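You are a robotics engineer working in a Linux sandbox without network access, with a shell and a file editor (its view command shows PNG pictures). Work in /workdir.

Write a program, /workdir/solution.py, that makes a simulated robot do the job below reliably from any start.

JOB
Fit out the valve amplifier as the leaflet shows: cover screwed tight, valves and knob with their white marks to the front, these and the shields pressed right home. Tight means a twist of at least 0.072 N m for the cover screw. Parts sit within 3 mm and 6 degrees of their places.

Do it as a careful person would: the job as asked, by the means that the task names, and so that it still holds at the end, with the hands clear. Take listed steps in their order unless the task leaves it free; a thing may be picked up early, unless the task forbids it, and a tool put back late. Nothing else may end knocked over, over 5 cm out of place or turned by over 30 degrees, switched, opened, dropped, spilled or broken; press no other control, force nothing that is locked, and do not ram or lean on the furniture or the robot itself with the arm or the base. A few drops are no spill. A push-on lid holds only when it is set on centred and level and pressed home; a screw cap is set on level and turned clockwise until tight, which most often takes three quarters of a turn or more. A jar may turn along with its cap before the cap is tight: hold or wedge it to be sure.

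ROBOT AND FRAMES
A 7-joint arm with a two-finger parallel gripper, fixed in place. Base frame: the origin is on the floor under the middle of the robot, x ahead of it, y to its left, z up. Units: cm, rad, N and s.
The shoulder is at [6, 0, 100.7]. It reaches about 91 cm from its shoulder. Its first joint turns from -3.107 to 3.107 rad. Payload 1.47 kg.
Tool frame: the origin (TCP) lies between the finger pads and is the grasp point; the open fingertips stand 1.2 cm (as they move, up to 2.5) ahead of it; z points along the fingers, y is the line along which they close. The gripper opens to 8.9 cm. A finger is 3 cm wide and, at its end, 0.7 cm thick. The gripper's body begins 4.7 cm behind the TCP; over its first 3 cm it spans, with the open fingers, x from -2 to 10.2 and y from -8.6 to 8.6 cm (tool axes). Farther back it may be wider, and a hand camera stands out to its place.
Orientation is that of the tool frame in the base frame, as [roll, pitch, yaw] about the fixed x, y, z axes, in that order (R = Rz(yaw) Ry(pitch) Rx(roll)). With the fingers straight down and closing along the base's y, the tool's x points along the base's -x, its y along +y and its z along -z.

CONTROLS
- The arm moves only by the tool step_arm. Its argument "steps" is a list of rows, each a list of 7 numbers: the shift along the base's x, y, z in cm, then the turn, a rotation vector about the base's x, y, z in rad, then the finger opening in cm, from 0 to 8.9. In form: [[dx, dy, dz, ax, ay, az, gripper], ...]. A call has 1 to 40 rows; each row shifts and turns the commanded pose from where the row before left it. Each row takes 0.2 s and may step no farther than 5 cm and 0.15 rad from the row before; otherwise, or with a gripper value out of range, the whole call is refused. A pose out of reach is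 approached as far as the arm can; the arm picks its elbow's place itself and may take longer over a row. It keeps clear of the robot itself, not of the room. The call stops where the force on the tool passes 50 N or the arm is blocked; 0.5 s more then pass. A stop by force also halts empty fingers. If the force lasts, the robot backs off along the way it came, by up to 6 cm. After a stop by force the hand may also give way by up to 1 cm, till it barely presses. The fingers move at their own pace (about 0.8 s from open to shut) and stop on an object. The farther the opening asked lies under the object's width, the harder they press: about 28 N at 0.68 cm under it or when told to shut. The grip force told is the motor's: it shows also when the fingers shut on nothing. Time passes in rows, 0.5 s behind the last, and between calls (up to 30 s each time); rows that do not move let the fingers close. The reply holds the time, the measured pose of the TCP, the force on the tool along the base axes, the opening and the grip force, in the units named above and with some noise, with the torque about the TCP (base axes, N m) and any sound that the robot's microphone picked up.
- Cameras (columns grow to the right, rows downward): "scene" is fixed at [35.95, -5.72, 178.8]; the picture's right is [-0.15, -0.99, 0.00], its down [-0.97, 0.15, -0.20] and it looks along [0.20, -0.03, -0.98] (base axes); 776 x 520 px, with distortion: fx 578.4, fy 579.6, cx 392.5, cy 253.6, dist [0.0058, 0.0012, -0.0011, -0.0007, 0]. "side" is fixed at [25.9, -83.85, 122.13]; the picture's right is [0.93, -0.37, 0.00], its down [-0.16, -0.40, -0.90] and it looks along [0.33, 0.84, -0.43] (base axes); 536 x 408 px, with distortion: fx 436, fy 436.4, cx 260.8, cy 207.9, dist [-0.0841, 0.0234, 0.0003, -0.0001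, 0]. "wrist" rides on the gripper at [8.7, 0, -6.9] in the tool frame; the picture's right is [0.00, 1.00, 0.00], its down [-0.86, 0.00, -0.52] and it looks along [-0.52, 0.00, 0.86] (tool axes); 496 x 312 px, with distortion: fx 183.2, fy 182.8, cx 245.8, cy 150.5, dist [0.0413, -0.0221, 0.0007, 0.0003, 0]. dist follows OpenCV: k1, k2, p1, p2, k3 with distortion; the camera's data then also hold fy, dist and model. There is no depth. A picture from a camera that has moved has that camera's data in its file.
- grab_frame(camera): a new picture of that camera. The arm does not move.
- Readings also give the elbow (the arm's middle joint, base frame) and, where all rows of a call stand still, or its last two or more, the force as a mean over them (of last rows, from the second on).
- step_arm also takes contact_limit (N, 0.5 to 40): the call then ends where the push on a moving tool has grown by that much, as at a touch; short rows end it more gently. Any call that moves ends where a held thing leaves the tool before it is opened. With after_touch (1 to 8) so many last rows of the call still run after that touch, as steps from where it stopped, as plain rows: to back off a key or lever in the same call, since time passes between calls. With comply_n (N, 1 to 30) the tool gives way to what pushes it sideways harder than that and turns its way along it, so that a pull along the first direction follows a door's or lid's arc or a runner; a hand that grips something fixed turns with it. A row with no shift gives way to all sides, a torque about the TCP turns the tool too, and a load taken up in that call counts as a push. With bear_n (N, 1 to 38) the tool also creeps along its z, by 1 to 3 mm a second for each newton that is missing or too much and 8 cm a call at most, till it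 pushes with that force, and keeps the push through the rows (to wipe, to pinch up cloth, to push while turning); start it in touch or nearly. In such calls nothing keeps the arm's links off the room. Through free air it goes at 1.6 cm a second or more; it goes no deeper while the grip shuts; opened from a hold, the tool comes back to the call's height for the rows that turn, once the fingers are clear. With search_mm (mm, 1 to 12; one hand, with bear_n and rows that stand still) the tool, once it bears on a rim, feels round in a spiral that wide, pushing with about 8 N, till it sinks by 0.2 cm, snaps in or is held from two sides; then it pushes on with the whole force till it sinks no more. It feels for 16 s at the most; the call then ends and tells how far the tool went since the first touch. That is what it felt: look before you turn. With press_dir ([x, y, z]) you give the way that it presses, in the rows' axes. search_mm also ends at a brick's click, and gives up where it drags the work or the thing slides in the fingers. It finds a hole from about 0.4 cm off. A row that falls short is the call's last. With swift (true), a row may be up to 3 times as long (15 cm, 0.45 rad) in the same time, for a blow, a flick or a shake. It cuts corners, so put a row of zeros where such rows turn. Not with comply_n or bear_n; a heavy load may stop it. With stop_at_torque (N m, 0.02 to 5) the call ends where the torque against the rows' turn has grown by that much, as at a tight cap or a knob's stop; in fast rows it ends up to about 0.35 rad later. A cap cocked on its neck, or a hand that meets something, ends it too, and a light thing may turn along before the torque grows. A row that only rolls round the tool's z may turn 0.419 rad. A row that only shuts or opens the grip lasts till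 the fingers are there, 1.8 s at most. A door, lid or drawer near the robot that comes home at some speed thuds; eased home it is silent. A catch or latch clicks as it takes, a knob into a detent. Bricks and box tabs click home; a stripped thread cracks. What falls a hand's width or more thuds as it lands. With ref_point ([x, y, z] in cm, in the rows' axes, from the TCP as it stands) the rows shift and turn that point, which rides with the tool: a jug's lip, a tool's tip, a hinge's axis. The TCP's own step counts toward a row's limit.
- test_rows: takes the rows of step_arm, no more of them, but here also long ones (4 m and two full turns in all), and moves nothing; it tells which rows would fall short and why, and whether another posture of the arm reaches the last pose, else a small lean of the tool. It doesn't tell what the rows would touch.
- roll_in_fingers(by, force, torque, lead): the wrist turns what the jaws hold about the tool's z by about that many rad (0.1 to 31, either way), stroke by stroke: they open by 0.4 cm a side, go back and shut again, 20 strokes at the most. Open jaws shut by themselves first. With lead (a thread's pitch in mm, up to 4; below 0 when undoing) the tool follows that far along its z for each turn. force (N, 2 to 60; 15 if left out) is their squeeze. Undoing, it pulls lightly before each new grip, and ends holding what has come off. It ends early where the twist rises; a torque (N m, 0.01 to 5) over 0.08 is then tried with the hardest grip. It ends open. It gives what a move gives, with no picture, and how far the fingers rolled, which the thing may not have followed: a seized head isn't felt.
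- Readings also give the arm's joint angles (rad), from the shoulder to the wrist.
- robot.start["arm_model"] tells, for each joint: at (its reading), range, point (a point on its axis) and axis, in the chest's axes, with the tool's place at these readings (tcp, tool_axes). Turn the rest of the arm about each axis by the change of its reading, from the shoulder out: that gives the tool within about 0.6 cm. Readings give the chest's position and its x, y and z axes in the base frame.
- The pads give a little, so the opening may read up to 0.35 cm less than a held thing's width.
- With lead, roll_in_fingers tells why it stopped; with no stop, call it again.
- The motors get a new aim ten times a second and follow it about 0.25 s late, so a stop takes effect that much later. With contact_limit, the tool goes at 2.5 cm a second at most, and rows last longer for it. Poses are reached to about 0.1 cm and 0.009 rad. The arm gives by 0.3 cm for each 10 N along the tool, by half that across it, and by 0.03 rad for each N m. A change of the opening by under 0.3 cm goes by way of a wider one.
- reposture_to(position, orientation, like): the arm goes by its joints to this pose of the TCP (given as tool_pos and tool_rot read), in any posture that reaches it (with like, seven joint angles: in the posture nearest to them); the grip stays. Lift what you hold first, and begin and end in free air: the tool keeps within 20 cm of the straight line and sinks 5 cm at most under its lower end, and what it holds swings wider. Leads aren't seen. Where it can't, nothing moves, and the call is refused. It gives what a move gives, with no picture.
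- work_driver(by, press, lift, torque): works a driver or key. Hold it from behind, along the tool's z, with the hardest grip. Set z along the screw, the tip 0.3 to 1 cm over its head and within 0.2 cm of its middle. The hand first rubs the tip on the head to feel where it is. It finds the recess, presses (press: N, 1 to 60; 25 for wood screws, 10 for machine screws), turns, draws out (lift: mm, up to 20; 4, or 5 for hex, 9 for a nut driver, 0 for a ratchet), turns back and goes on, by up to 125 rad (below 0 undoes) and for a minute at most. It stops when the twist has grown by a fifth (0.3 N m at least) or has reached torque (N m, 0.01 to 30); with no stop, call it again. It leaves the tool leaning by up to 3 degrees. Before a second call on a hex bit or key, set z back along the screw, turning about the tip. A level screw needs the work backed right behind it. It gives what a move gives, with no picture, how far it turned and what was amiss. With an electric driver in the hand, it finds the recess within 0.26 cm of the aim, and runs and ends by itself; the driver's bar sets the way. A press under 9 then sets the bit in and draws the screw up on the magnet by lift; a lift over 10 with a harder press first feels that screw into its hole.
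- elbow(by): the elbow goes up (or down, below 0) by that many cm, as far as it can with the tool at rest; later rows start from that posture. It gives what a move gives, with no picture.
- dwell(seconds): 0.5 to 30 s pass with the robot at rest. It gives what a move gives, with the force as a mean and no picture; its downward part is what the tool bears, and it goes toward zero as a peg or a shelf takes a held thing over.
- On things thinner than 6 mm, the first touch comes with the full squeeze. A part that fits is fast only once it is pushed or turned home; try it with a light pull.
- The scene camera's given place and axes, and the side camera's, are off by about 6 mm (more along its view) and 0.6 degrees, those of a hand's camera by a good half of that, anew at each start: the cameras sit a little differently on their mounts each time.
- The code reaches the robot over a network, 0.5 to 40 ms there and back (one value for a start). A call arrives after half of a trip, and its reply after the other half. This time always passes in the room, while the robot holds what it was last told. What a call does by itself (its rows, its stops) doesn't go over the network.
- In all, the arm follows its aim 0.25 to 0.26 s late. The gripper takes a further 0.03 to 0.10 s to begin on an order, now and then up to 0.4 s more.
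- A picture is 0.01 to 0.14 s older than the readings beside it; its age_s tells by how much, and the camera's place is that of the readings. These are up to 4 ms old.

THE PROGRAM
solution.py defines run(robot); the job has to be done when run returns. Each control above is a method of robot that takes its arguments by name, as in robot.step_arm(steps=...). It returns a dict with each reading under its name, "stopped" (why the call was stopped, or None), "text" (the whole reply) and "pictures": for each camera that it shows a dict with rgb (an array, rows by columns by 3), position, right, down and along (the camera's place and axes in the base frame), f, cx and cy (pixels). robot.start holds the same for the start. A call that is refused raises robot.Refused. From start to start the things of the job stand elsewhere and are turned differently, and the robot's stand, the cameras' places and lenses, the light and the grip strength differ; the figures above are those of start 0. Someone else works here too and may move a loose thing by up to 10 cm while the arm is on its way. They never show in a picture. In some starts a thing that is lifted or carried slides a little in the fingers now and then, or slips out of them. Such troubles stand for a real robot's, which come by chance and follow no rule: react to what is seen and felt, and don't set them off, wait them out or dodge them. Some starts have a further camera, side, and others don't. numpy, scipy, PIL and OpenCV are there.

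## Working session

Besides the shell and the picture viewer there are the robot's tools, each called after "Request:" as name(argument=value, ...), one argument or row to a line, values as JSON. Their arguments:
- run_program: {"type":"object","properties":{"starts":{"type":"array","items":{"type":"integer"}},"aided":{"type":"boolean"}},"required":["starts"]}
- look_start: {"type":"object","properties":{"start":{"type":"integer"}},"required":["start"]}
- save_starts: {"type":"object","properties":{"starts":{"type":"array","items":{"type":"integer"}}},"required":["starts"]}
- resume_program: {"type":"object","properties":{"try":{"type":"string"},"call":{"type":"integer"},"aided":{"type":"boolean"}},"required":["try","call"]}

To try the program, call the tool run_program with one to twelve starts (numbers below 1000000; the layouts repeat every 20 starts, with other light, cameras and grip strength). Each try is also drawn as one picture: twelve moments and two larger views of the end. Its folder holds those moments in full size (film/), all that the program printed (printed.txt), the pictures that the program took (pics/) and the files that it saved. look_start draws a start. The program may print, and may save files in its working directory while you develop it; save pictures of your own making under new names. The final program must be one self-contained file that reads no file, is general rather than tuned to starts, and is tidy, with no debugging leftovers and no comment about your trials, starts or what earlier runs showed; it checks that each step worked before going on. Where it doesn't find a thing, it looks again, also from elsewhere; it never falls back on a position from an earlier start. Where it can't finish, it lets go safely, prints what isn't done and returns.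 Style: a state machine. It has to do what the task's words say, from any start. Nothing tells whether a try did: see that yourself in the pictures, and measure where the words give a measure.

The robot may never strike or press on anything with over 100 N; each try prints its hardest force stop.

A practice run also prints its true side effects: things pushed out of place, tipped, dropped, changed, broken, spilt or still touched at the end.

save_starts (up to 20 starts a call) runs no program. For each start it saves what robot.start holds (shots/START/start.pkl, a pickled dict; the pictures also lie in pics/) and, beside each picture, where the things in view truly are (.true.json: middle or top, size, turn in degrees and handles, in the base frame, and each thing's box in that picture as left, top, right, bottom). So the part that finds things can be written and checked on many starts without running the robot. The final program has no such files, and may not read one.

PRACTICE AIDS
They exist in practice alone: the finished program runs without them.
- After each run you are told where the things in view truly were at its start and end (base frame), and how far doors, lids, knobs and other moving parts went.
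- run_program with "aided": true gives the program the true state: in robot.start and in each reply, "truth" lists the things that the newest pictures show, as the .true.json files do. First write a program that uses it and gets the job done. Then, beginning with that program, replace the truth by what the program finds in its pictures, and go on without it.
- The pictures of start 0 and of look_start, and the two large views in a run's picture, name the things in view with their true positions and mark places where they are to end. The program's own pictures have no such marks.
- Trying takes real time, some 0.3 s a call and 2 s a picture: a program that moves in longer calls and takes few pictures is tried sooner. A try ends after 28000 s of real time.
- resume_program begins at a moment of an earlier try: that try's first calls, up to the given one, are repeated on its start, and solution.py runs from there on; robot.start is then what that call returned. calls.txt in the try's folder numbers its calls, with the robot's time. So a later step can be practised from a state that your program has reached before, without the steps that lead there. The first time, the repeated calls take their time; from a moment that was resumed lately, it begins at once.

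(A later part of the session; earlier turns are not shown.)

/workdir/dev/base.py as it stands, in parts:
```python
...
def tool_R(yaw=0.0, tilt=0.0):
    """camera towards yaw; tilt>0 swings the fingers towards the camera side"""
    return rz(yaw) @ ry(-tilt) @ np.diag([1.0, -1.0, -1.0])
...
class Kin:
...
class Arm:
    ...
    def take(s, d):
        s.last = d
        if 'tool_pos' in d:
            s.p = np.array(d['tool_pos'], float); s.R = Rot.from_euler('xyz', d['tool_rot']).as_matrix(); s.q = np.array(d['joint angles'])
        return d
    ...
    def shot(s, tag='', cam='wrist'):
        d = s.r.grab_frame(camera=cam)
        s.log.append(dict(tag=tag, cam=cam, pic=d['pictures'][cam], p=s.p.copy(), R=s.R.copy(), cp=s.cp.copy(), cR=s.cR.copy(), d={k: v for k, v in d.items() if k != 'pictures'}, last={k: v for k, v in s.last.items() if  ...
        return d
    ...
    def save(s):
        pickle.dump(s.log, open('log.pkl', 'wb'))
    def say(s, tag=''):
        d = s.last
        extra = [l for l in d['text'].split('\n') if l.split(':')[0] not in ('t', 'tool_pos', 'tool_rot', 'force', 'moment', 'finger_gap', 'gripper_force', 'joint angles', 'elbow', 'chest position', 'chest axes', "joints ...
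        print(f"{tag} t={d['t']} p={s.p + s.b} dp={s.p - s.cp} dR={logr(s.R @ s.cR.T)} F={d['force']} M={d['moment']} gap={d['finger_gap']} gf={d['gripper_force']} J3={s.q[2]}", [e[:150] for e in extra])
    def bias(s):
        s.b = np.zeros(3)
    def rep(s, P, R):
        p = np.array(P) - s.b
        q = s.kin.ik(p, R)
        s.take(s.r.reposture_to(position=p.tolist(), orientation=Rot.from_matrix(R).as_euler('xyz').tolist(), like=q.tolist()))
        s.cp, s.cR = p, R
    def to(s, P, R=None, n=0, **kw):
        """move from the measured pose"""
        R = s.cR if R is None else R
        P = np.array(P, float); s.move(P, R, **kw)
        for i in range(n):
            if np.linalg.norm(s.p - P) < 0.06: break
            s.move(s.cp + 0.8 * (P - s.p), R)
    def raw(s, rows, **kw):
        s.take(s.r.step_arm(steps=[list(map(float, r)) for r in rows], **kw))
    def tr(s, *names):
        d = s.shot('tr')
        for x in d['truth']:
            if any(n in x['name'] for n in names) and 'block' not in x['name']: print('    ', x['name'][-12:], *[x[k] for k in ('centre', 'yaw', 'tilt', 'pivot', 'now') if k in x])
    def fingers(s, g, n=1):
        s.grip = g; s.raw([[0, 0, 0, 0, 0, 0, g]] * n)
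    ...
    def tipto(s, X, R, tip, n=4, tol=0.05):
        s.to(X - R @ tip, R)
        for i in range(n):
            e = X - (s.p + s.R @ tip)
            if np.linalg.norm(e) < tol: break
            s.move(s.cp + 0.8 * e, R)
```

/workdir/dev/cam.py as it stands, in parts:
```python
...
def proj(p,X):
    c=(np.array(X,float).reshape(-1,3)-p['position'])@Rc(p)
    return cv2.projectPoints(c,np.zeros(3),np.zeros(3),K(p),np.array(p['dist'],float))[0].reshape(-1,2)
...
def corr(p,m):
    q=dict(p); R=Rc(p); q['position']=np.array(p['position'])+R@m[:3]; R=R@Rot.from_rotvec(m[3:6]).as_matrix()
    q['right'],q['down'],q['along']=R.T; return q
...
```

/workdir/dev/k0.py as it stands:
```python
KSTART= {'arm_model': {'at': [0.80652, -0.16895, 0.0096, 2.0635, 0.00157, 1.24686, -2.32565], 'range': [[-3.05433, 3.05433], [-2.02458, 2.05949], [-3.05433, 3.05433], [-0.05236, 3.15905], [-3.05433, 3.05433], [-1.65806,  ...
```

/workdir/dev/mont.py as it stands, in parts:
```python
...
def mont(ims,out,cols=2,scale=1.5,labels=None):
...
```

View /workdir/v/a.png

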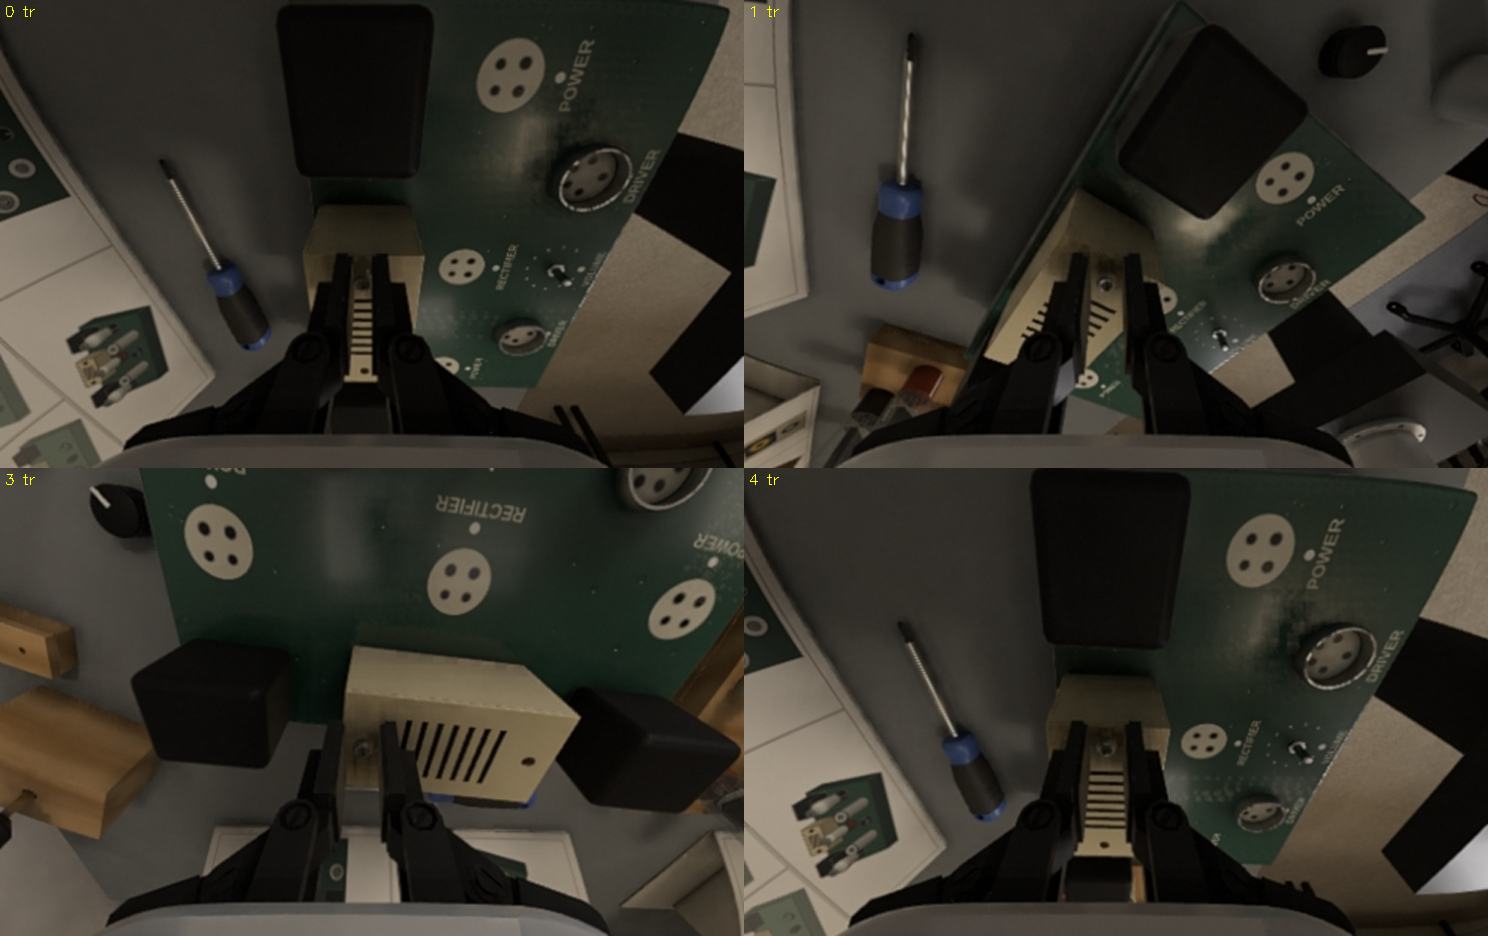

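```bash
cd /workdir; cat > dev/e11.py <<'E'
def run(robot):
    robot.start.update({k: v for k, v in KSTART.items() if k not in robot.start})
    a = Arm(robot); a.bias(); a.kin = Kin(KSTART); a.grip = 1.6
    a.to(a.p + [0, 0, 0.15], a.R); a.say('up'); a.fingers(0); a.say('grip')
    def m():
        M = []
        for i in range(6):
            a.take(robot.dwell(seconds=0.5)); M.append(a.last['moment'][2])
        return np.round(np.mean(M), 3), np.round(np.std(M), 3)
    print(m()); print(a.last['text'])
    for k in range(14):
        a.raw([[0, 0, 0, 0, 0, -0.03, 0]]); print(k, m(), a.last['tool_rot'], a.last['tool_pos'], a.last['mean force'], [l for l in a.last['text'].split('\n') if 'sound' in l or 'crack' in l])
        if k % 3 == 2: a.tr('cover screw')
    a.fingers(1.6); print(m()); a.tr('cover screw', 'transformer')
    a.save()
E
cat dev/base.py dev/k0.py dev/e11.py > solution.py
```

```text
(no output)
```

Request:
resume_program(
  try="012_start0",
  call=99,
  aided=true,
)

```text
start 0: the program ran to its end; ended at 378 s after 118 calls; force stops 0; side effects: none; picture: runs/013_start0/film.png
truly, at the start (base frame, cm): amplifier chassis middle [53.8, -8.0, 78.5], turned -90.0 degrees; transformer cover middle [52.6, -36.4, 75.6], turned -88.0 degrees; cover screw middle [62.6, -36.9, 75.6], turned 164.0 degrees; cover screw middle [61.6, -40.3, 75.6], turned 164.0 degrees; volume knob middle [52.9, -27.6, 73.9], turned -50.0 degrees; rectifier valve middle [65.8, 16.9, 79.5], turned -141.0 degrees; driver valve middle [53.3, 23.3, 78.6], turned 159.0 degrees; driver valve middle [57.8, 16.3, 78.6], turned -126.0 degrees; power valve middle [61.3, 23.8, 80.4], turned 144.0 degrees; power valve middle [69.3, 24.3, 80.4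], turned -161.0 degrees; valve shield middle [44.2, -31.2, 77.1], turned 180.0 degrees; valve shield middle [45.7, -41.5, 77.1], turned 179.0 degrees; cross screwdriver middle [45.0, 36.0, 74.5], turned -90.0 degrees; electric cross screwdriver middle [62.7, 38.5, 88.9], turned -90.0 degrees; woofer screw middle [52.3, 33.1, 75.6], turned 180.0 degrees; woofer screw middle [52.3, 36.7, 75.6], turned 180.0 degrees
truly, at the end (base frame, cm): amplifier chassis middle [53.8, -8.0, 78.5], turned -90.0 degrees; transformer cover middle [60.3, -7.9, 81.4], turned -89.0 degrees; cover screw middle [60.4, -11.9, 83.4], turned 159.0 degrees; cover screw middle [61.6, -40.3, 75.6], turned 165.0 degrees; volume knob middle [52.9, -27.6, 73.9], turned -50.0 degrees; rectifier valve middle [65.8, 16.9, 79.5], turned -141.0 degrees; driver valve middle [53.3, 23.3, 78.6], turned 159.0 degrees; driver valve middle [57.8, 16.3, 78.6], turned -126.0 degrees; power valve middle [61.3, 23.8, 80.4], turned 144.0 degrees; power valve middle [69.3, 24.3, 80.4], turned -161.0 degrees; valve shield middle [44.2, -31.2, 77.1], turned 180.0 degrees; valve shield middle [45.7, -41.5, 77.1], turned 179.0 degrees; cross screwdriver middle [74.1, -4.0, 74.5], turned -79.0 degrees; way bar (green end pushed in: it drives in; red: o middle [71.9, -36.1, 83.8], slid to 0.5 (shut -0.5, open 0.5); electric cross screwdriver middle [72.3, -36.3, 88.9], turned -113.0 degrees; electric cross screwdriver shaft middle [72.4, -36.3, 78.5], turned to -0.0 degrees (shut 0.0, open 360.0)
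truly, parts that move: way bar (green end pushed in: it drives in; red: o slides from -5 (shut) to 5 (open) mm: 5 at the start, 5 to 5 on the way, 5 at the end; electric cross screwdriver shaft turns from 0 (shut) to 360 (open) degrees: -0 at the start, -0 to -0 on the way, -0 at the end
 86.65] dp=[-0.01  0.01 -0.04] dR=[0. 0. 0.] F=[0.4, 0.3, 0.0] M=[-0.02, 0.02, 0.04] gap=0.89 gf=28.1 J3=-0.389 ['mean force: [-0.07, 0.04, 0.16]']
(np.float64(0.003), np.float64(0.024))
t: 275.0
tool_pos: [60.43, -11.86, 86.82]
tool_rot: [-3.138, -0.017, -1.531]
force: [-0.1, 0.1, 3.7]
mean force: [-0.23, -0.14, 2.74]
moment: [0.01, 0.0, -0.03]
finger_gap: 0.02
gripper_force: 21.9
joint angles: [0.136, 0.412, -0.389, 1.829, 0.171, 0.925, 1.206]
elbow: [22.43, 0.15, 125.77]
chest position: [-0.01, 0.02, 100.7]
chest axes: [[1.0, 0.0, 0.0001], [0.0, 1.0, 0.0], [-0.0001, 0.0, 1.0]]
0 (np.float64(-0.005), np.float64(0.013)) [-3.136, -0.017, -1.558] [60.32, -11.86, 86.83] [0.67, -0.14, 2.75] []
1 (np.float64(0.003), np.float64(0.016)) [-3.136, -0.017, -1.59] [60.31, -11.87, 86.83] [0.63, 0.14, 2.82] []
2 (np.float64(0.002), np.float64(0.009)) [-3.136, -0.017, -1.616] [60.31, -11.87, 86.83] [0.27, 0.3, 3.05] []
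     cover screw [61.6, -40.3, 75.6] 165.0 0
3 (np.float64(0.007), np.float64(0.015)) [-3.135, -0.017, -1.653] [60.3, -11.87, 86.83] [0.3, -0.18, 3.01] []
4 (np.float64(0.022), np.float64(0.024)) [-3.135, -0.017, -1.678] [60.3, -11.81, 86.83] [0.08, -1.1, 3.1] []
5 (np.float64(0.007), np.float64(0.012)) [-3.138, -0.017, -1.714] [60.42, -11.84, 86.82] [-0.09, -0.06, 2.84] []
     cover screw [61.6, -40.3, 75.6] 165.0 0
6 (np.float64(0.013), np.float64(0.012)) [-3.136, -0.017, -1.738] [60.44, -11.82, 86.83] [0.21, 0.08, 2.59] []
7 (np.float64(0.005), np.float64(0.024)) [-3.136, -0.017, -1.768] [60.44, -11.88, 86.81] [0.2, 0.45, 2.42] []
8 (np.float64(0.003), np.float64(0.017)) [-3.136, -0.017, -1.8] [60.41, -11.89, 86.83] [-0.06, 0.0, 0.12] []
     cover screw [61.6, -40.3, 75.6] 165.0 0
9 (np.float64(-0.002), np.float64(0.019)) [-3.136, -0.018, -1.829] [60.3, -11.88, 86.83] [-0.11, -0.01, -0.14] []
10 (np.float64(0.005), np.float64(0.026)) [-3.136, -0.016, -1.861] [60.3, -11.87, 86.84] [0.05, 0.19, 0.11] []
11 (np.float64(-0.008), np.float64(0.024)) [-3.135, -0.015, -1.887] [60.3, -11.87, 86.84] [0.02, 0.03, 0.13] []
     cover screw [61.6, -40.3, 75.6] 165.0 0
12 (np.float64(-0.013), np.float64(0.014)) [-3.135, -0.016, -1.918] [60.36, -11.87, 86.86] [0.08, 0.24, 0.07] []
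13 (np.float64(0.003), np.float64(0.015)) [-3.135, -0.016, -1.944] [60.36, -11.87, 86.86] [-0.04, -0.23, 0.23] []
(np.float64(0.008), np.float64(0.023))
     former cover [60.3, -7.9, 81.4] -89.0 0
     cover screw [60.4, -11.9, 83.4] 159.0 0
     cover screw [61.6, -40.3, 75.6] 165.0 0
```

```bash
cd /workdir; cut -c1-300 runs/013_start0/printed.txt
```

```text
up t=267.9 p=[ 60.37 -11.87  86.64] dp=[-0.01  0.01 -0.05] dR=[0. 0. 0.] F=[0.4, -0.8, -0.1] M=[0.02, 0.01, 0.03] gap=1.57 gf=0.1 J3=-0.389 []
grip t=269.0 p=[ 60.37 -11.87  86.65] dp=[-0.01  0.01 -0.04] dR=[0. 0. 0.] F=[0.4, 0.3, 0.0] M=[-0.02, 0.02, 0.04] gap=0.89 gf=28.1 J3=-0.389 ['mean force: [-0.07, 0.04, 0.16]']
(np.float64(0.003), np.float64(0.024))
t: 275.0
tool_pos: [60.43, -11.86, 86.82]
tool_rot: [-3.138, -0.017, -1.531]
force: [-0.1, 0.1, 3.7]
mean force: [-0.23, -0.14, 2.74]
moment: [0.01, 0.0, -0.03]
finger_gap: 0.02
gripper_force: 21.9
joint angles: [0.136, 0.412, -0.389, 1.829, 0.171, 0.925, 1.206]
elbow: [22.43, 0.15, 125.77]
chest position: [-0.01, 0.02, 100.7]
chest axes: [[1.0, 0.0, 0.0001], [0.0, 1.0, 0.0], [-0.0001, 0.0, 1.0]]
0 (np.float64(-0.005), np.float64(0.013)) [-3.136, -0.017, -1.558] [60.32, -11.86, 86.83] [0.67, -0.14, 2.75] []
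1 (np.float64(0.003), np.float64(0.016)) [-3.136, -0.017, -1.59] [60.31, -11.87, 86.83] [0.63, 0.14, 2.82] []
2 (np.float64(0.002), np.float64(0.009)) [-3.136, -0.017, -1.616] [60.31, -11.87, 86.83] [0.27, 0.3, 3.05] []
     cover screw [61.6, -40.3, 75.6] 165.0 0
3 (np.float64(0.007), np.float64(0.015)) [-3.135, -0.017, -1.653] [60.3, -11.87, 86.83] [0.3, -0.18, 3.01] []
4 (np.float64(0.022), np.float64(0.024)) [-3.135, -0.017, -1.678] [60.3, -11.81, 86.83] [0.08, -1.1, 3.1] []
5 (np.float64(0.007), np.float64(0.012)) [-3.138, -0.017, -1.714] [60.42, -11.84, 86.82] [-0.09, -0.06, 2.84] []
     cover screw [61.6, -40.3, 75.6] 165.0 0
6 (np.float64(0.013), np.float64(0.012)) [-3.136, -0.017, -1.738] [60.44, -11.82, 86.83] [0.21, 0.08, 2.59] []
7 (np.float64(0.005), np.float64(0.024)) [-3.136, -0.017, -1.768] [60.44, -11.88, 86.81] [0.2, 0.45, 2.42] []
8 (np.float64(0.003), np.float64(0.017)) [-3.136, -0.017, -1.8] [60.41, -11.89, 86.83] [-0.06, 0.0, 0.12] []
     cover screw [61.6, -40.3, 75.6] 165.0 0
9 (np.float64(-0.002), np.float64(0.019)) [-3.136, -0.018, -1.829] [60.3, -11.88, 86.83] [-0.11, -0.01, -0.14] []
10 (np.float64(0.005), np.float64(0.026)) [-3.136, -0.016, -1.861] [60.3, -11.87, 86.84] [0.05, 0.19, 0.11] []
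11 (np.float64(-0.008), np.float64(0.024)) [-3.135, -0.015, -1.887] [60.3, -11.87, 86.84] [0.02, 0.03, 0.13] []
     cover screw [61.6, -40.3, 75.6] 165.0 0
12 (np.float64(-0.013), np.float64(0.014)) [-3.135, -0.016, -1.918] [60.36, -11.87, 86.86] [0.08, 0.24, 0.07] []
13 (np.float64(0.003), np.float64(0.015)) [-3.135, -0.016, -1.944] [60.36, -11.87, 86.86] [-0.04, -0.23, 0.23] []
(np.float64(0.008), np.float64(0.023))
     former cover [60.3, -7.9, 81.4] -89.0 0
     cover screw [60.4, -11.9, 83.4] 159.0 0
     cover screw [61.6, -40.3, 75.6] 165.0 0
```

```bash
cd /workdir; cat > dev/e11.py <<'E'
def run(robot):
    robot.start.update({k: v for k, v in KSTART.items() if k not in robot.start})
    a = Arm(robot); a.bias(); a.kin = Kin(KSTART); a.grip = 1.6
    a.fingers(0); a.say('grip')
    def m():
        M = []
        for i in range(4):
            a.take(robot.dwell(seconds=0.5)); M.append(a.last['moment'][2])
        return round(np.mean(M), 3).item(), round(np.std(M), 3).item()
    print(m(), a.last['finger_gap'])
    for k in range(10):
        a.raw([[0, 0, 0, 0, 0, -0.05, 0]]); print(k, m(), a.last['tool_rot'], a.last['tool_pos'], a.last['mean force'], a.last['finger_gap'], [l for l in a.last['text'].split('\n') if 'sound' in l or 'crack' in l])
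        if k % 2 == 1: a.tr('cover screw')
    a.fingers(1.6); print(m()); a.tr('cover screw', 'transformer')
    print([x for x in a.shot()['truth'] if 'cover' in x['name']])
    a.fingers(0)
    for k in range(8):
        a.raw([[0, 0, 0, 0, 0, 0.05, 0]]); print(k, m(), a.last['tool_rot'], a.last['tool_pos'], a.last['mean force'], a.last['finger_gap'], [l for l in a.last['text'].split('\n') if 'sound' in l or 'crack' in l])
        if k % 2 == 1: a.tr('cover screw')
    a.save()
E
cat dev/base.py dev/k0.py dev/e11.py > solution.py
```

```text
(no output)
```

Request:
resume_program(
  try="012_start0",
  call=99,
  aided=true,
)

```text
start 0: the program ran to its end; ended at 366 s after 112 calls; force stops 0; side effects: triode screw is still touched; picture: runs/014_start0/film.png
truly, at the start (base frame, cm): amplifier chassis middle [53.8, -8.0, 78.5], turned -90.0 degrees; transformer cover middle [52.6, -36.4, 75.6], turned -88.0 degrees; cover screw middle [62.6, -36.9, 75.6], turned 164.0 degrees; cover screw middle [61.6, -40.3, 75.6], turned 164.0 degrees; volume knob middle [52.9, -27.6, 73.9], turned -50.0 degrees; rectifier valve middle [65.8, 16.9, 79.5], turned -141.0 degrees; driver valve middle [53.3, 23.3, 78.6], turned 159.0 degrees; driver valve middle [57.8, 16.3, 78.6], turned -126.0 degrees; power valve middle [61.3, 23.8, 80.4], turned 144.0 degrees; power valve middle [69.3, 24.3, 80.4], turned -161.0 degrees; valve shield middle [44.2, -31.2, 77.1], turned 180.0 degrees; valve shield middle [45.7, -41.5, 77.1], turned 179.0 degrees; cross screwdriver middle [45.0, 36.0, 74.5], turned -90.0 degrees; electric cross screwdriver middle [62.7, 38.5, 88.9], turned -90.0 degrees; woofer screw middle [52.3, 33.1, 75.6], turned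 180.0 degrees; woofer screw middle [52.3, 36.7, 75.6], turned 180.0 degrees
truly, at the end (base frame, cm): amplifier chassis middle [53.8, -8.0, 78.5], turned -90.0 degrees; transformer cover middle [60.3, -7.9, 81.4], turned -89.0 degrees; cover screw middle [60.4, -11.9, 83.4], turned 161.0 degrees; cover screw middle [61.6, -40.3, 75.6], turned 165.0 degrees; volume knob middle [52.9, -27.6, 73.9], turned -50.0 degrees; rectifier valve middle [65.8, 16.9, 79.5], turned -141.0 degrees; driver valve middle [53.3, 23.3, 78.6], turned 159.0 degrees; driver valve middle [57.8, 16.3, 78.6], turned -126.0 degrees; power valve middle [61.3, 23.8, 80.4], turned 144.0 degrees; power valve middle [69.3, 24.3, 80.4], turned -161.0 degrees; valve shield middle [44.2, -31.2, 77.1], turned 180.0 degrees; valve shield middle [45.7, -41.5, 77.1], turned 179.0 degrees; cross screwdriver middle [74.1, -4.0, 74.5], turned -79.0 degrees; way bar (green end pushed in: it drives in; red: o middle [71.9, -36.1, 83.8], slid to 0.5 (shut -0.5, open 0.5); electric cross screwdriver middle [72.3, -36.3, 88.9], turned -113.0 degrees; electric cross screwdriver shaft middle [72.4, -36.3, 78.5], turned to -0.0 degrees (shut 0.0, open 360.0)
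truly, parts that move: way bar (green end pushed in: it drives in; red: o slides from -5 (shut) to 5 (open) mm: 5 at the start, 5 to 5 on the way, 5 at the end; electric cross screwdriver shaft turns from 0 (shut) to 360 (open) degrees: -0 at the start, -0 to -0 on the way, -0 at the end
-40.3, 75.6] 165.0 0
4 (0.018, 0.011) [-3.138, -0.014, -1.78] [60.4, -11.87, 86.53] [3.35, 1.11, -0.05] 0.89 []
5 (0.002, 0.018) [-3.136, -0.014, -1.827] [60.39, -11.88, 86.53] [0.11, -0.42, 0.03] 0.89 []
     cover screw [60.4, -11.9, 83.4] 158.0 0
     cover screw [61.6, -40.3, 75.6] 165.0 0
6 (0.005, 0.021) [-3.136, -0.014, -1.881] [60.4, -11.87, 86.53] [0.15, 0.42, -0.46] 0.89 []
7 (-0.002, 0.023) [-3.14, -0.014, -1.93] [60.41, -11.88, 86.53] [-2.65, 0.9, -0.15] 0.89 []
     cover screw [60.4, -11.9, 83.4] 158.0 0
     cover screw [61.6, -40.3, 75.6] 165.0 0
8 (0.012, 0.018) [-3.14, -0.014, -1.979] [60.41, -11.88, 86.54] [0.07, -0.12, -0.95] 0.89 []
9 (0.025, 0.009) [3.141, -0.012, -2.027] [60.42, -11.89, 86.55] [0.89, 2.58, -3.23] 0.89 []
     cover screw [60.4, -11.9, 83.4] 158.0 0
     cover screw [61.6, -40.3, 75.6] 165.0 0
(-0.012, 0.018)
     former cover [60.3, -8.0, 81.4] -90.0 0
     cover screw [60.4, -11.9, 83.4] 158.0 0
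     cover screw [61.6, -40.3, 75.6] 165.0 0
[{'name': 'transformer cover', 'centre': [60.3, -8.0, 81.4], 'size': [10.0, 5.6, 5.2], 'yaw': -90.0, 'tilt': 0, 'foot_top_z': [78.8, 84.0]}, {'name': 'cover screw', 'centre': [60.4, -11.9, 83.4], 'size': [0.9, 0.9, 2.0], 'yaw': 158.0, 'tilt': 0, 'foot_top_z': [82.4, 84.4]}, {'name': 'cover screw', 'centre': [61.6, -40.3, 75.6], 'size': [0.9, 0.9, 2.0], 'yaw': 165.0, 'tilt': 0, 'foot_top_z': [74.6, 76.6]}]
0 (0.003, 0.022) [-3.138, -0.021, -1.983] [60.37, -11.93, 86.6] [0.38, 0.08, 0.03] 0.9 []
1 (-0.002, 0.028) [-3.138, -0.021, -1.934] [60.37, -11.92, 86.6] [-0.44, 0.27, 2.59] 0.9 []
     cover screw [60.4, -11.9, 83.4] 158.0 0
     cover screw [61.6, -40.3, 75.6] 165.0 0
2 (-0.005, 0.015) [-3.138, -0.021, -1.882] [60.37, -11.93, 86.6] [-0.26, -0.53, 0.16] 0.9 []
3 (-0.002, 0.013) [-3.138, -0.016, -1.832] [60.37, -11.93, 86.6] [-0.27, -2.49, -0.1] 0.9 []
     cover screw [60.4, -11.9, 83.4] 159.0 0
     cover screw [61.6, -40.3, 75.6] 165.0 0
4 (-0.012, 0.022) [-3.138, -0.019, -1.78] [60.38, -11.91, 86.6] [-1.07, -2.4, 1.46] 0.9 []
5 (0.012, 0.016) [-3.138, -0.023, -1.732] [60.38, -11.88, 86.59] [-1.11, -2.9, 1.34] 0.9 []
     cover screw [60.4, -11.9, 83.4] 160.0 0
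     cover screw [61.6, -40.3, 75.6] 165.0 0
6 (0.018, 0.023) [-3.133, -0.021, -1.679] [60.36, -11.85, 86.62] [2.04, -2.19, 1.06] 0.9 []
7 (-0.012, 0.023) [-3.135, -0.023, -1.632] [60.36, -11.83, 86.61] [2.43, -1.59, 1.56] 0.9 []
     cover screw [60.4, -11.9, 83.4] 161.0 0
     cover screw [61.6, -40.3, 75.6] 165.0 0
```

```bash
cd /workdir; cut -c1-700 runs/014_start0/printed.txt
```

```text
grip t=268.2 p=[ 60.38 -11.88  86.54] dp=[0. 0. 0.] dR=[-0.     0.002 -0.001] F=[-0.7, -0.4, -0.3] M=[0.03, 0.02, 0.02] gap=0.89 gf=28.2 J3=-0.387 ['mean force: [0.14, -0.29, 0.11]']
(-0.003, 0.02) 0.89
0 (0.04, 0.007) [-3.138, -0.017, -1.58] [60.38, -11.88, 86.54] [0.19, -0.03, -0.11] 0.89 []
1 (0.01, 0.007) [-3.138, -0.017, -1.627] [60.39, -11.88, 86.53] [0.05, 0.39, 0.15] 0.89 []
     cover screw [60.4, -11.9, 83.4] 159.0 0
     cover screw [61.6, -40.3, 75.6] 165.0 0
2 (0.012, 0.028) [-3.138, -0.017, -1.677] [60.39, -11.86, 86.53] [-0.02, 0.45, -0.08] 0.89 []
3 (0.015, 0.03) [-3.134, -0.018, -1.731] [60.39, -11.86, 86.53] [3.05, -0.35, -0.01] 0.89 []
     cover screw [60.4, -11.9, 83.4] 159.0 0
     cover screw [61.6, -40.3, 75.6] 165.0 0
4 (0.018, 0.011) [-3.138, -0.014, -1.78] [60.4, -11.87, 86.53] [3.35, 1.11, -0.05] 0.89 []
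5 (0.002, 0.018) [-3.136, -0.014, -1.827] [60.39, -11.88, 86.53] [0.11, -0.42, 0.03] 0.89 []
     cover screw [60.4, -11.9, 83.4] 158.0 0
     cover screw [61.6, -40.3, 75.6] 165.0 0
6 (0.005, 0.021) [-3.136, -0.014, -1.881] [60.4, -11.87, 86.53] [0.15, 0.42, -0.46] 0.89 []
7 (-0.002, 0.023) [-3.14, -0.014, -1.93] [60.41, -11.88, 86.53] [-2.65, 0.9, -0.15] 0.89 []
     cover screw [60.4, -11.9, 83.4] 158.0 0
     cover screw [61.6, -40.3, 75.6] 165.0 0
8 (0.012, 0.018) [-3.14, -0.014, -1.979] [60.41, -11.88, 86.54] [0.07, -0.12, -0.95] 0.89 []
9 (0.025, 0.009) [3.141, -0.012, -2.027] [60.42, -11.89, 86.55] [0.89, 2.58, -3.23] 0.89 []
     cover screw [60.4, -11.9, 83.4] 158.0 0
     cover screw [61.6, -40.3, 75.6] 165.0 0
(-0.012, 0.018)
     former cover [60.3, -8.0, 81.4] -90.0 0
     cover screw [60.4, -11.9, 83.4] 158.0 0
     cover screw [61.6, -40.3, 75.6] 165.0 0
[{'name': 'transformer cover', 'centre': [60.3, -8.0, 81.4], 'size': [10.0, 5.6, 5.2], 'yaw': -90.0, 'tilt': 0, 'foot_top_z': [78.8, 84.0]}, {'name': 'cover screw', 'centre': [60.4, -11.9, 83.4], 'size': [0.9, 0.9, 2.0], 'yaw': 158.0, 'tilt': 0, 'foot_top_z': [82.4, 84.4]}, {'name': 'cover screw', 'centre': [61.6, -40.3, 75.6], 'size': [0.9, 0.9, 2.0], 'yaw': 165.0, 'tilt': 0, 'foot_top_z': [74.6, 76.6]}]
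0 (0.003, 0.022) [-3.138, -0.021, -1.983] [60.37, -11.93, 86.6] [0.38, 0.08, 0.03] 0.9 []
1 (-0.002, 0.028) [-3.138, -0.021, -1.934] [60.37, -11.92, 86.6] [-0.44, 0.27, 2.59] 0.9 []
     cover screw [60.4, -11.9, 83.4] 158.0 0
     cover screw [61.6, -40.3, 75.6] 165.0 0
2 (-0.005, 0.015) [-3.138, -0.021, -1.882] [60.37, -11.93, 86.6] [-0.26, -0.53, 0.16] 0.9 []
3 (-0.002, 0.013) [-3.138, -0.016, -1.832] [60.37, -11.93, 86.6] [-0.27, -2.49, -0.1] 0.9 []
     cover screw [60.4, -11.9, 83.4] 159.0 0
     cover screw [61.6, -40.3, 75.6] 165.0 0
4 (-0.012, 0.022) [-3.138, -0.019, -1.78] [60.38, -11.91, 86.6] [-1.07, -2.4, 1.46] 0.9 []
5 (0.012, 0.016) [-3.138, -0.023, -1.732] [60.38, -11.88, 86.59] [-1.11, -2.9, 1.34] 0.9 []
     cover screw [60.4, -11.9, 83.4] 160.0 0
     cover screw [61.6, -40.3, 75.6] 165.0 0
6 (0.018, 0.023) [-3.133, -0.021, -1.679] [60.36, -11.85, 86.62] [2.04, -2.19, 1.06] 0.9 []
7 (-0.012, 0.023) [-3.135, -0.023, -1.632] [60.36, -11.83, 86.61] [2.43, -1.59, 1.56] 0.9 []
     cover screw [60.4, -11.9, 83.4] 161.0 0
     cover screw [61.6, -40.3, 75.6] 165.0 0
```

```bash
cd /workdir; cat > dev/e12.py <<'E'
def run(robot):
    robot.start.update({k: v for k, v in KSTART.items() if k not in robot.start})
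    a = Arm(robot); a.bias(); a.kin = Kin(KSTART); a.grip = 1.6
    a.tr('cover screw')
    for tq in (0.03, 0.05, 0.07, 0.08, 0.1, 0.12, 0.15, 0.2):
        a.take(robot.roll_in_fingers(by=3, force=15, torque=tq, lead=0.8)); a.say(f'tq {tq}'); a.tr('cover screw')
    a.save()
E
cat dev/base.py dev/k0.py dev/e12.py > solution.py
```

```text
(no output)
```

Request:
resume_program(
  try="012_start0",
  call=97,
  aided=true,
)

```text
start 0: the program ran to its end; ended at 398 s after 17 calls; force stops 0; side effects: triode cover is still touched; picture: runs/015_start0/film.png
truly, at the start (base frame, cm): amplifier chassis middle [53.8, -8.0, 78.5], turned -90.0 degrees; transformer cover middle [52.6, -36.4, 75.6], turned -88.0 degrees; cover screw middle [62.6, -36.9, 75.6], turned 164.0 degrees; cover screw middle [61.6, -40.3, 75.6], turned 164.0 degrees; volume knob middle [52.9, -27.6, 73.9], turned -50.0 degrees; rectifier valve middle [65.8, 16.9, 79.5], turned -141.0 degrees; driver valve middle [53.3, 23.3, 78.6], turned 159.0 degrees; driver valve middle [57.8, 16.3, 78.6], turned -126.0 degrees; power valve middle [61.3, 23.8, 80.4], turned 144.0 degrees; power valve middle [69.3, 24.3, 80.4], turned -161.0 degrees; valve shield middle [44.2, -31.2, 77.1], turned 180.0 degrees; valve shield middle [45.7, -41.5, 77.1], turned 179.0 degrees; cross screwdriver middle [45.0, 36.0, 74.5], turned -90.0 degrees; electric cross screwdriver middle [62.7, 38.5, 88.9], turned -90.0 degrees; woofer screw middle [52.3, 33.1, 75.6], turned 180.0 degrees; woofer screw middle [52.3, 36.7, 75.6], turned 180.0 degrees
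truly, at the end (base frame, cm): amplifier chassis middle [53.8, -8.0, 78.5], turned -90.0 degrees; transformer cover middle [60.3, -7.9, 81.4], turned -90.0 degrees; cover screw middle [60.4, -11.9, 83.4], turned 151.0 degrees; cover screw middle [61.6, -40.3, 75.6], turned 165.0 degrees; volume knob middle [52.9, -27.6, 73.9], turned -50.0 degrees; rectifier valve middle [65.8, 16.9, 79.5], turned -141.0 degrees; driver valve middle [53.3, 23.3, 78.6], turned 159.0 degrees; driver valve middle [57.8, 16.3, 78.6], turned -126.0 degrees; power valve middle [61.3, 23.8, 80.4], turned 144.0 degrees; power valve middle [69.3, 24.3, 80.4], turned -161.0 degrees; valve shield middle [44.2, -31.2, 77.1], turned 180.0 degrees; valve shield middle [45.7, -41.5, 77.1], turned 179.0 degrees; cross screwdriver middle [74.1, -4.0, 74.5], turned -79.0 degrees; way bar (green end pushed in: it drives in; red: o middle [71.9, -36.1, 83.8], slid to 0.5 (shut -0.5, open 0.5); electric cross screwdriver middle [72.3, -36.3, 88.9], turned -113.0 degrees; electric cross screwdriver shaft middle [72.4, -36.3, 78.5], turned to -0.0 degrees (shut 0.0, open 360.0)
truly, parts that move: way bar (green end pushed in: it drives in; red: o slides from -5 (shut) to 5 (open) mm: 5 at the start, 5 to 5 on the way, 5 at the end; electric cross screwdriver shaft turns from 0 (shut) to 360 (open) degrees: -0 at the start, -0 to -0 on the way, -0 at the end
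54] dp=[ 0.04 -0.02  0.  ] dR=[0.002 0.011 1.279] F=[0.8, -0.2, 0.9] M=[0.02, 0.02, -0.01] gap=1.49 gf=0.1 J3=-0.426 ['mean force: [0.11, 0.17, 0.13]', 'fingers rolled: 0.035', 'strokes: 2', 'stopped: the twist at the wrist rose to the torque asked for']
     cover screw [60.4, -11.9, 83.4] 175.0 0
     cover screw [61.6, -40.3, 75.6] 165.0 0
tq 0.07 t=287.1 p=[ 60.39 -11.92  86.54] dp=[0.05 0.   0.  ] dR=[0.002 0.011 1.152] F=[0.0, -0.2, 0.0] M=[0.0, -0.02, -0.03] gap=1.49 gf=0.1 J3=-0.447 ['mean force: [0.04, -0.06, -0.29]', 'fingers rolled: 0.035', 'strokes: 2', 'stopped: the twist at the wrist rose to the torque asked for']
     cover screw [60.4, -11.9, 83.4] 165.0 0
     cover screw [61.6, -40.3, 75.6] 165.0 0
tq 0.08 t=297.7 p=[ 60.38 -11.93  86.54] dp=[ 0.04 -0.01  0.  ] dR=[0.001 0.012 1.077] F=[0.0, 0.0, 0.0] M=[-0.01, 0.02, 0.04] gap=1.49 gf=0.2 J3=-0.457 ['mean force: [0.05, -0.16, 0.0]', 'fingers rolled: 0.035', 'strokes: 2', 'stopped: the twist at the wrist rose to the torque asked for']
     cover screw [60.4, -11.9, 83.4] 163.0 0
     cover screw [61.6, -40.3, 75.6] 165.0 0
tq 0.1 t=337.9 p=[ 60.39 -11.95  86.53] dp=[ 0.05 -0.03 -0.01] dR=[0.007 0.013 1.117] F=[0.3, -0.1, -0.4] M=[0.03, 0.0, 0.01] gap=1.49 gf=0.1 J3=-0.475 ['mean force: [-0.13, 0.11, 0.08]', 'fingers rolled: 2.618', 'strokes: 6', 'stopped: the twist at the wrist rose to the torque asked for']
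     cover screw [60.4, -11.9, 83.4] 157.0 0
     cover screw [61.6, -40.3, 75.6] 165.0 0
tq 0.12 t=363.5 p=[ 60.4  -11.89  86.54] dp=[0.06 0.03 0.  ] dR=[0.012 0.026 1.973] F=[0.3, 0.2, 0.1] M=[-0.01, -0.03, 0.0] gap=1.55 gf=0.0 J3=-0.314 ['mean force: [0.08, -0.15, -0.1]', 'fingers rolled: 2.269', 'strokes: 4', 'stopped: the twist at the wrist rose to the torque asked for']
     cover screw [60.4, -11.9, 83.4] 156.0 0
     cover screw [61.6, -40.3, 75.6] 165.0 0
tq 0.15 t=380.5 p=[ 60.42 -11.86  86.53] dp=[ 0.08  0.06 -0.01] dR=[0.011 0.019 1.065] F=[0.0, 0.0, -0.1] M=[0.0, 0.02, -0.01] gap=1.46 gf=0.1 J3=-0.445 ['mean force: [-0.21, 0.11, 0.43]', 'fingers rolled: 3.002', 'strokes: 3']
     cover screw [60.4, -11.9, 83.4] 153.0 0
     cover screw [61.6, -40.3, 75.6] 165.0 0
tq 0.2 t=397.8 p=[ 60.46 -11.9   86.54] dp=[0.12 0.02 0.  ] dR=[0.005 0.013 0.157] F=[-0.3, 0.0, 0.8] M=[-0.01, -0.01, 0.01] gap=1.46 gf=0.0 J3=-0.586 ['mean force: [0.05, 0.07, 0.49]', 'fingers rolled: 3.002', 'strokes: 3']
     cover screw [60.4, -11.9, 83.4] 151.0 0
     cover screw [61.6, -40.3, 75.6] 165.0 0
```

```bash
cd /workdir; cut -c1-700 runs/015_start0/printed.txt | grep -v 61.6
```

```text
     cover screw [60.4, -11.9, 83.4] -78.0 0
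tq 0.03 t=264.5 p=[ 60.38 -11.95  86.54] dp=[ 0.04 -0.03  0.  ] dR=[0.001 0.012 1.411] F=[0.4, 0.4, 0.5] M=[-0.01, 0.02, 0.0] gap=1.49 gf=0.0 J3=-0.407 ['mean force: [0.19, 0.16, 0.09]', 'fingers rolled: 1.414', 'strokes: 3', 'stopped: the twist at the wrist rose to the torque asked for']
     cover screw [60.4, -11.9, 83.4] -177.0 0
tq 0.05 t=276.1 p=[ 60.38 -11.94  86.54] dp=[ 0.04 -0.02  0.  ] dR=[0.002 0.011 1.279] F=[0.8, -0.2, 0.9] M=[0.02, 0.02, -0.01] gap=1.49 gf=0.1 J3=-0.426 ['mean force: [0.11, 0.17, 0.13]', 'fingers rolled: 0.035', 'strokes: 2', 'stopped: the twist at the wrist rose to the torque asked for']
     cover screw [60.4, -11.9, 83.4] 175.0 0
tq 0.07 t=287.1 p=[ 60.39 -11.92  86.54] dp=[0.05 0.   0.  ] dR=[0.002 0.011 1.152] F=[0.0, -0.2, 0.0] M=[0.0, -0.02, -0.03] gap=1.49 gf=0.1 J3=-0.447 ['mean force: [0.04, -0.06, -0.29]', 'fingers rolled: 0.035', 'strokes: 2', 'stopped: the twist at the wrist rose to the torque asked for']
     cover screw [60.4, -11.9, 83.4] 165.0 0
tq 0.08 t=297.7 p=[ 60.38 -11.93  86.54] dp=[ 0.04 -0.01  0.  ] dR=[0.001 0.012 1.077] F=[0.0, 0.0, 0.0] M=[-0.01, 0.02, 0.04] gap=1.49 gf=0.2 J3=-0.457 ['mean force: [0.05, -0.16, 0.0]', 'fingers rolled: 0.035', 'strokes: 2', 'stopped: the twist at the wrist rose to the torque asked for']
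     cover screw [60.4, -11.9, 83.4] 163.0 0
tq 0.1 t=337.9 p=[ 60.39 -11.95  86.53] dp=[ 0.05 -0.03 -0.01] dR=[0.007 0.013 1.117] F=[0.3, -0.1, -0.4] M=[0.03, 0.0, 0.01] gap=1.49 gf=0.1 J3=-0.475 ['mean force: [-0.13, 0.11, 0.08]', 'fingers rolled: 2.618', 'strokes: 6', 'stopped: the twist at the wrist rose to the torque asked for']
     cover screw [60.4, -11.9, 83.4] 157.0 0
tq 0.12 t=363.5 p=[ 60.4  -11.89  86.54] dp=[0.06 0.03 0.  ] dR=[0.012 0.026 1.973] F=[0.3, 0.2, 0.1] M=[-0.01, -0.03, 0.0] gap=1.55 gf=0.0 J3=-0.314 ['mean force: [0.08, -0.15, -0.1]', 'fingers rolled: 2.269', 'strokes: 4', 'stopped: the twist at the wrist rose to the torque asked for']
     cover screw [60.4, -11.9, 83.4] 156.0 0
tq 0.15 t=380.5 p=[ 60.42 -11.86  86.53] dp=[ 0.08  0.06 -0.01] dR=[0.011 0.019 1.065] F=[0.0, 0.0, -0.1] M=[0.0, 0.02, -0.01] gap=1.46 gf=0.1 J3=-0.445 ['mean force: [-0.21, 0.11, 0.43]', 'fingers rolled: 3.002', 'strokes: 3']
     cover screw [60.4, -11.9, 83.4] 153.0 0
tq 0.2 t=397.8 p=[ 60.46 -11.9   86.54] dp=[0.12 0.02 0.  ] dR=[0.005 0.013 0.157] F=[-0.3, 0.0, 0.8] M=[-0.01, -0.01, 0.01] gap=1.46 gf=0.0 J3=-0.586 ['mean force: [0.05, 0.07, 0.49]', 'fingers rolled: 3.002', 'strokes: 3']
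     cover screw [60.4, -11.9, 83.4] 151.0 0
```

```bash
cd /workdir; python3 - <<'E'
import sys; sys.path.insert(0,'dev')
from cam import *; from mont import mont; import pickle
m=pickle.load(open('dev/m0.pkl','rb'))
L=pickle.load(open('runs/003_start0/log.pkl','rb'))+pickle.load(open('runs/002_start0/log.pkl','rb'))
ims=[];lab=[]
for i,l in enumerate(L):
    p=corr(l['pic'],m); X=np.array([47.75,-8,79.5])
    uv=proj(p,X)[0]; d=np.linalg.norm(X-p['position'])
    if 30<uv[0]<466 and 30<uv[1]<260 and d<26:
        u,v=map(int,uv); ims.append(np.clip(p['rgb'][v-30:v+30,u-30:u+30]*1.6,0,255).astype('u1')); lab.append(f"{i} {l['tag']} {d:.0f}"); print(i,l['tag'],p['position'],uv)
mont(ims,'v/a.png',4,6,lab)
E
```

```text
6 ch0 [ 54.72700958  -8.45029802 100.11256203] [241.55556189 203.27927008]
7 ch90 [54.22022872 -2.88011497 99.48881083] [187.9948379  151.53129709]
8 ch150 [49.6492293  -5.15274545 99.55937568] [213.4113914  103.02293859]
9 ch-90 [ 53.59975842 -13.42156033  99.399564  ] [297.74132422 153.90364015]
10 ch-150 [ 49.21900891 -10.44896086  99.43889235] [272.97113058 105.55422759]
11 ch0b [65.19310976 -8.46019799 97.0712486 ] [241.49347597 195.09446533]
17 chassis_top2 [ 53.09304936  -7.7299317  102.34286352] [243.61830552  99.17659671]
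18 chassis_obl [ 40.60715669  -7.70001501 100.65148902] [243.31791969 109.65349287]
19 chassis_front [45.36986429 -7.91027159 93.05965366] [244.36966796 137.19136492]
20 chassis_frontl [41.34816837 -0.67924641 91.38035243] [145.83784029 140.98989443]
```

View /workdir/v/a.png

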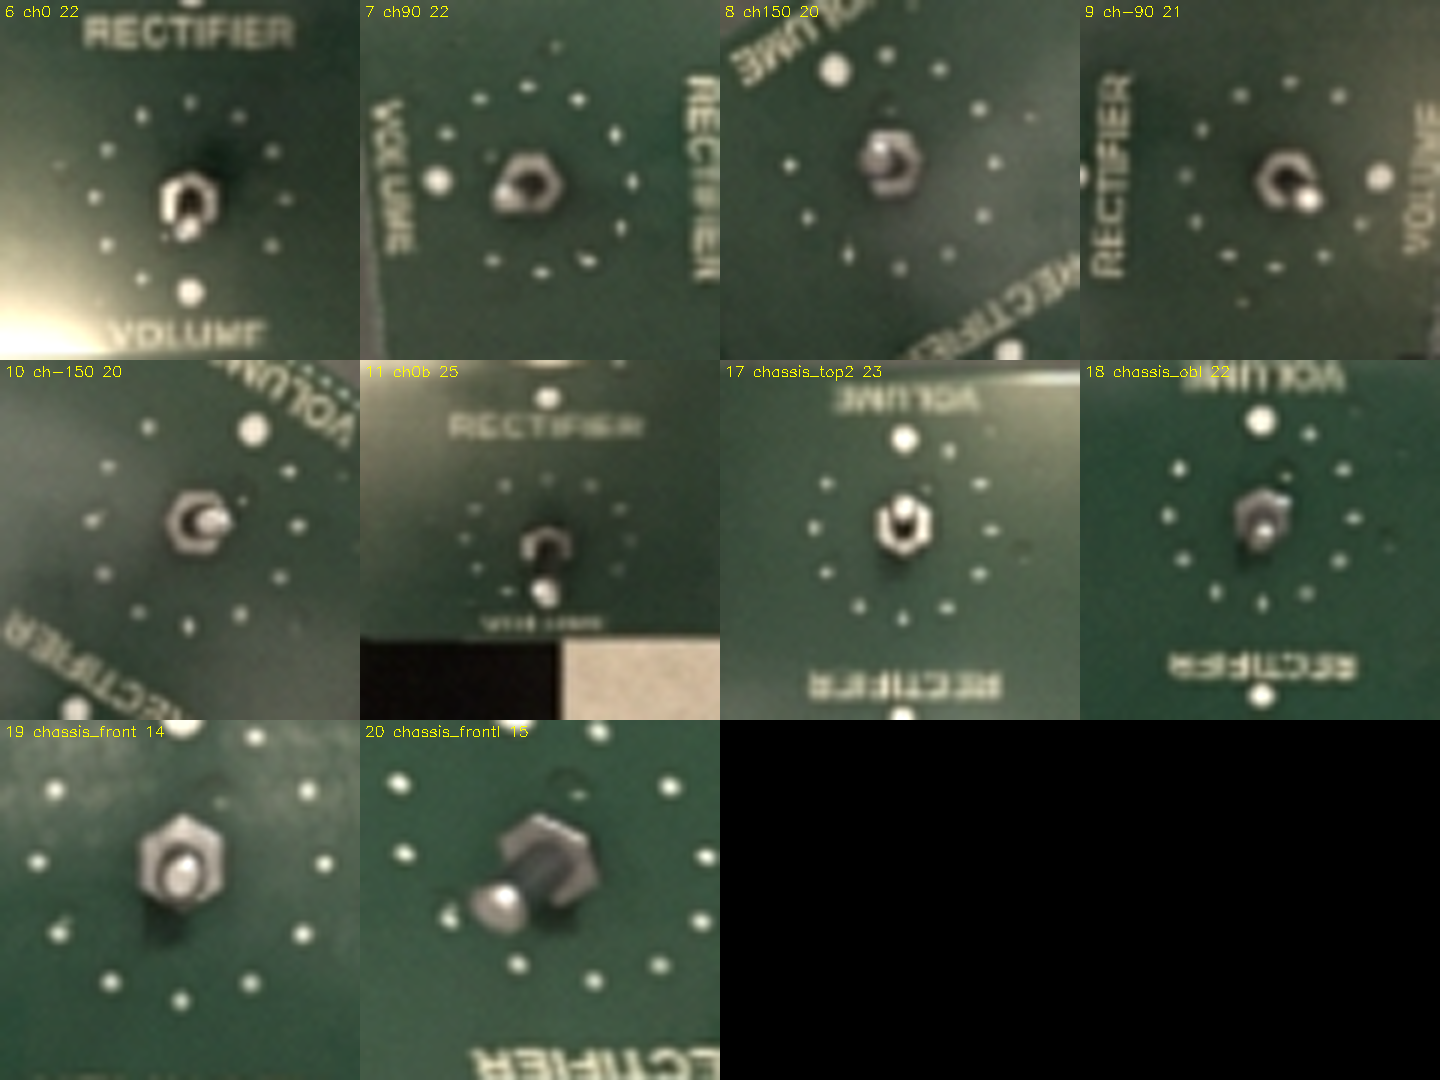

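```bash
cd /workdir; cat > dev/e13.py <<'E'
def run(robot):
    a = Arm(robot); a.bias()
    C = np.array([53.8, -8.0]); rad = math.radians
    def full(tag):
        a.say(tag); print('     ', [l for l in a.last['text'].split('\n') if 'sound' in l or 'click' in l or 'heard' in l])
    def job(name, at, mark, yaw, zg, zb, opening, w, uv, ztouch, lift=97):
        R = tool_R(rad(yaw)); P = np.array([*at, zg])
        a.fingers(opening); a.rep([*at, lift], R); a.to(P + [0, 0, 3], R); a.to(P, R, n=2); a.fingers(w - 0.7); full('grip'); a.tr(name)
        L = a.p[2] - zb
        a.to(P + [0, 0, 2.5], lin=1); full('lift'); a.to([*at, lift]); a.take(robot.dwell(seconds=0.5)); full('up'); a.tr(name)
        R = tool_R(rad(yaw + 180 - mark)); X = np.array([*(C + uv), ztouch + 0.4])
        a.rep([*X[:2], lift], R); off = np.array([0, 0, L]); a.tipto(X + [0, 0, 2], R, off, 0); a.tipto(X, R, off); full('over'); a.tr(name)
        a.raw([[0, 0, -0.1, 0, 0, 0, a.grip]] * 30, contact_limit=3); full('touch'); print('   bottom', a.p + a.R @ off); a.tr(name)
        for f in (6, 12, 20, 30):
            a.raw([[0, 0, 0, 0, 0, 0, a.grip]] * 8, bear_n=f); full(f'bear {f}'); print('   bottom', a.p + a.R @ off)
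        a.tr(name); a.cp = a.p.copy()
        a.raw([[0, 0, 0.1, 0, 0, 0, a.grip]] * 9); full('relax')
        a.fingers(opening); a.cp = a.p.copy(); a.to([*a.p[:2], lift]); a.tr(name)
    job('volume knob', (52.9, -27.6), -140, -100, 75.9, 73.0, 4.0, 2.8, (-6, 0), 80.8)
    job('rectifier valve', (65.8, 16.9), -141, -110, 82.3, 74.1, 5.0, 3.6, (-0.2, 0), 78.8, 101)
    a.save()
E
cat dev/base.py dev/e13.py > solution.py
```

```text
(no output)
```

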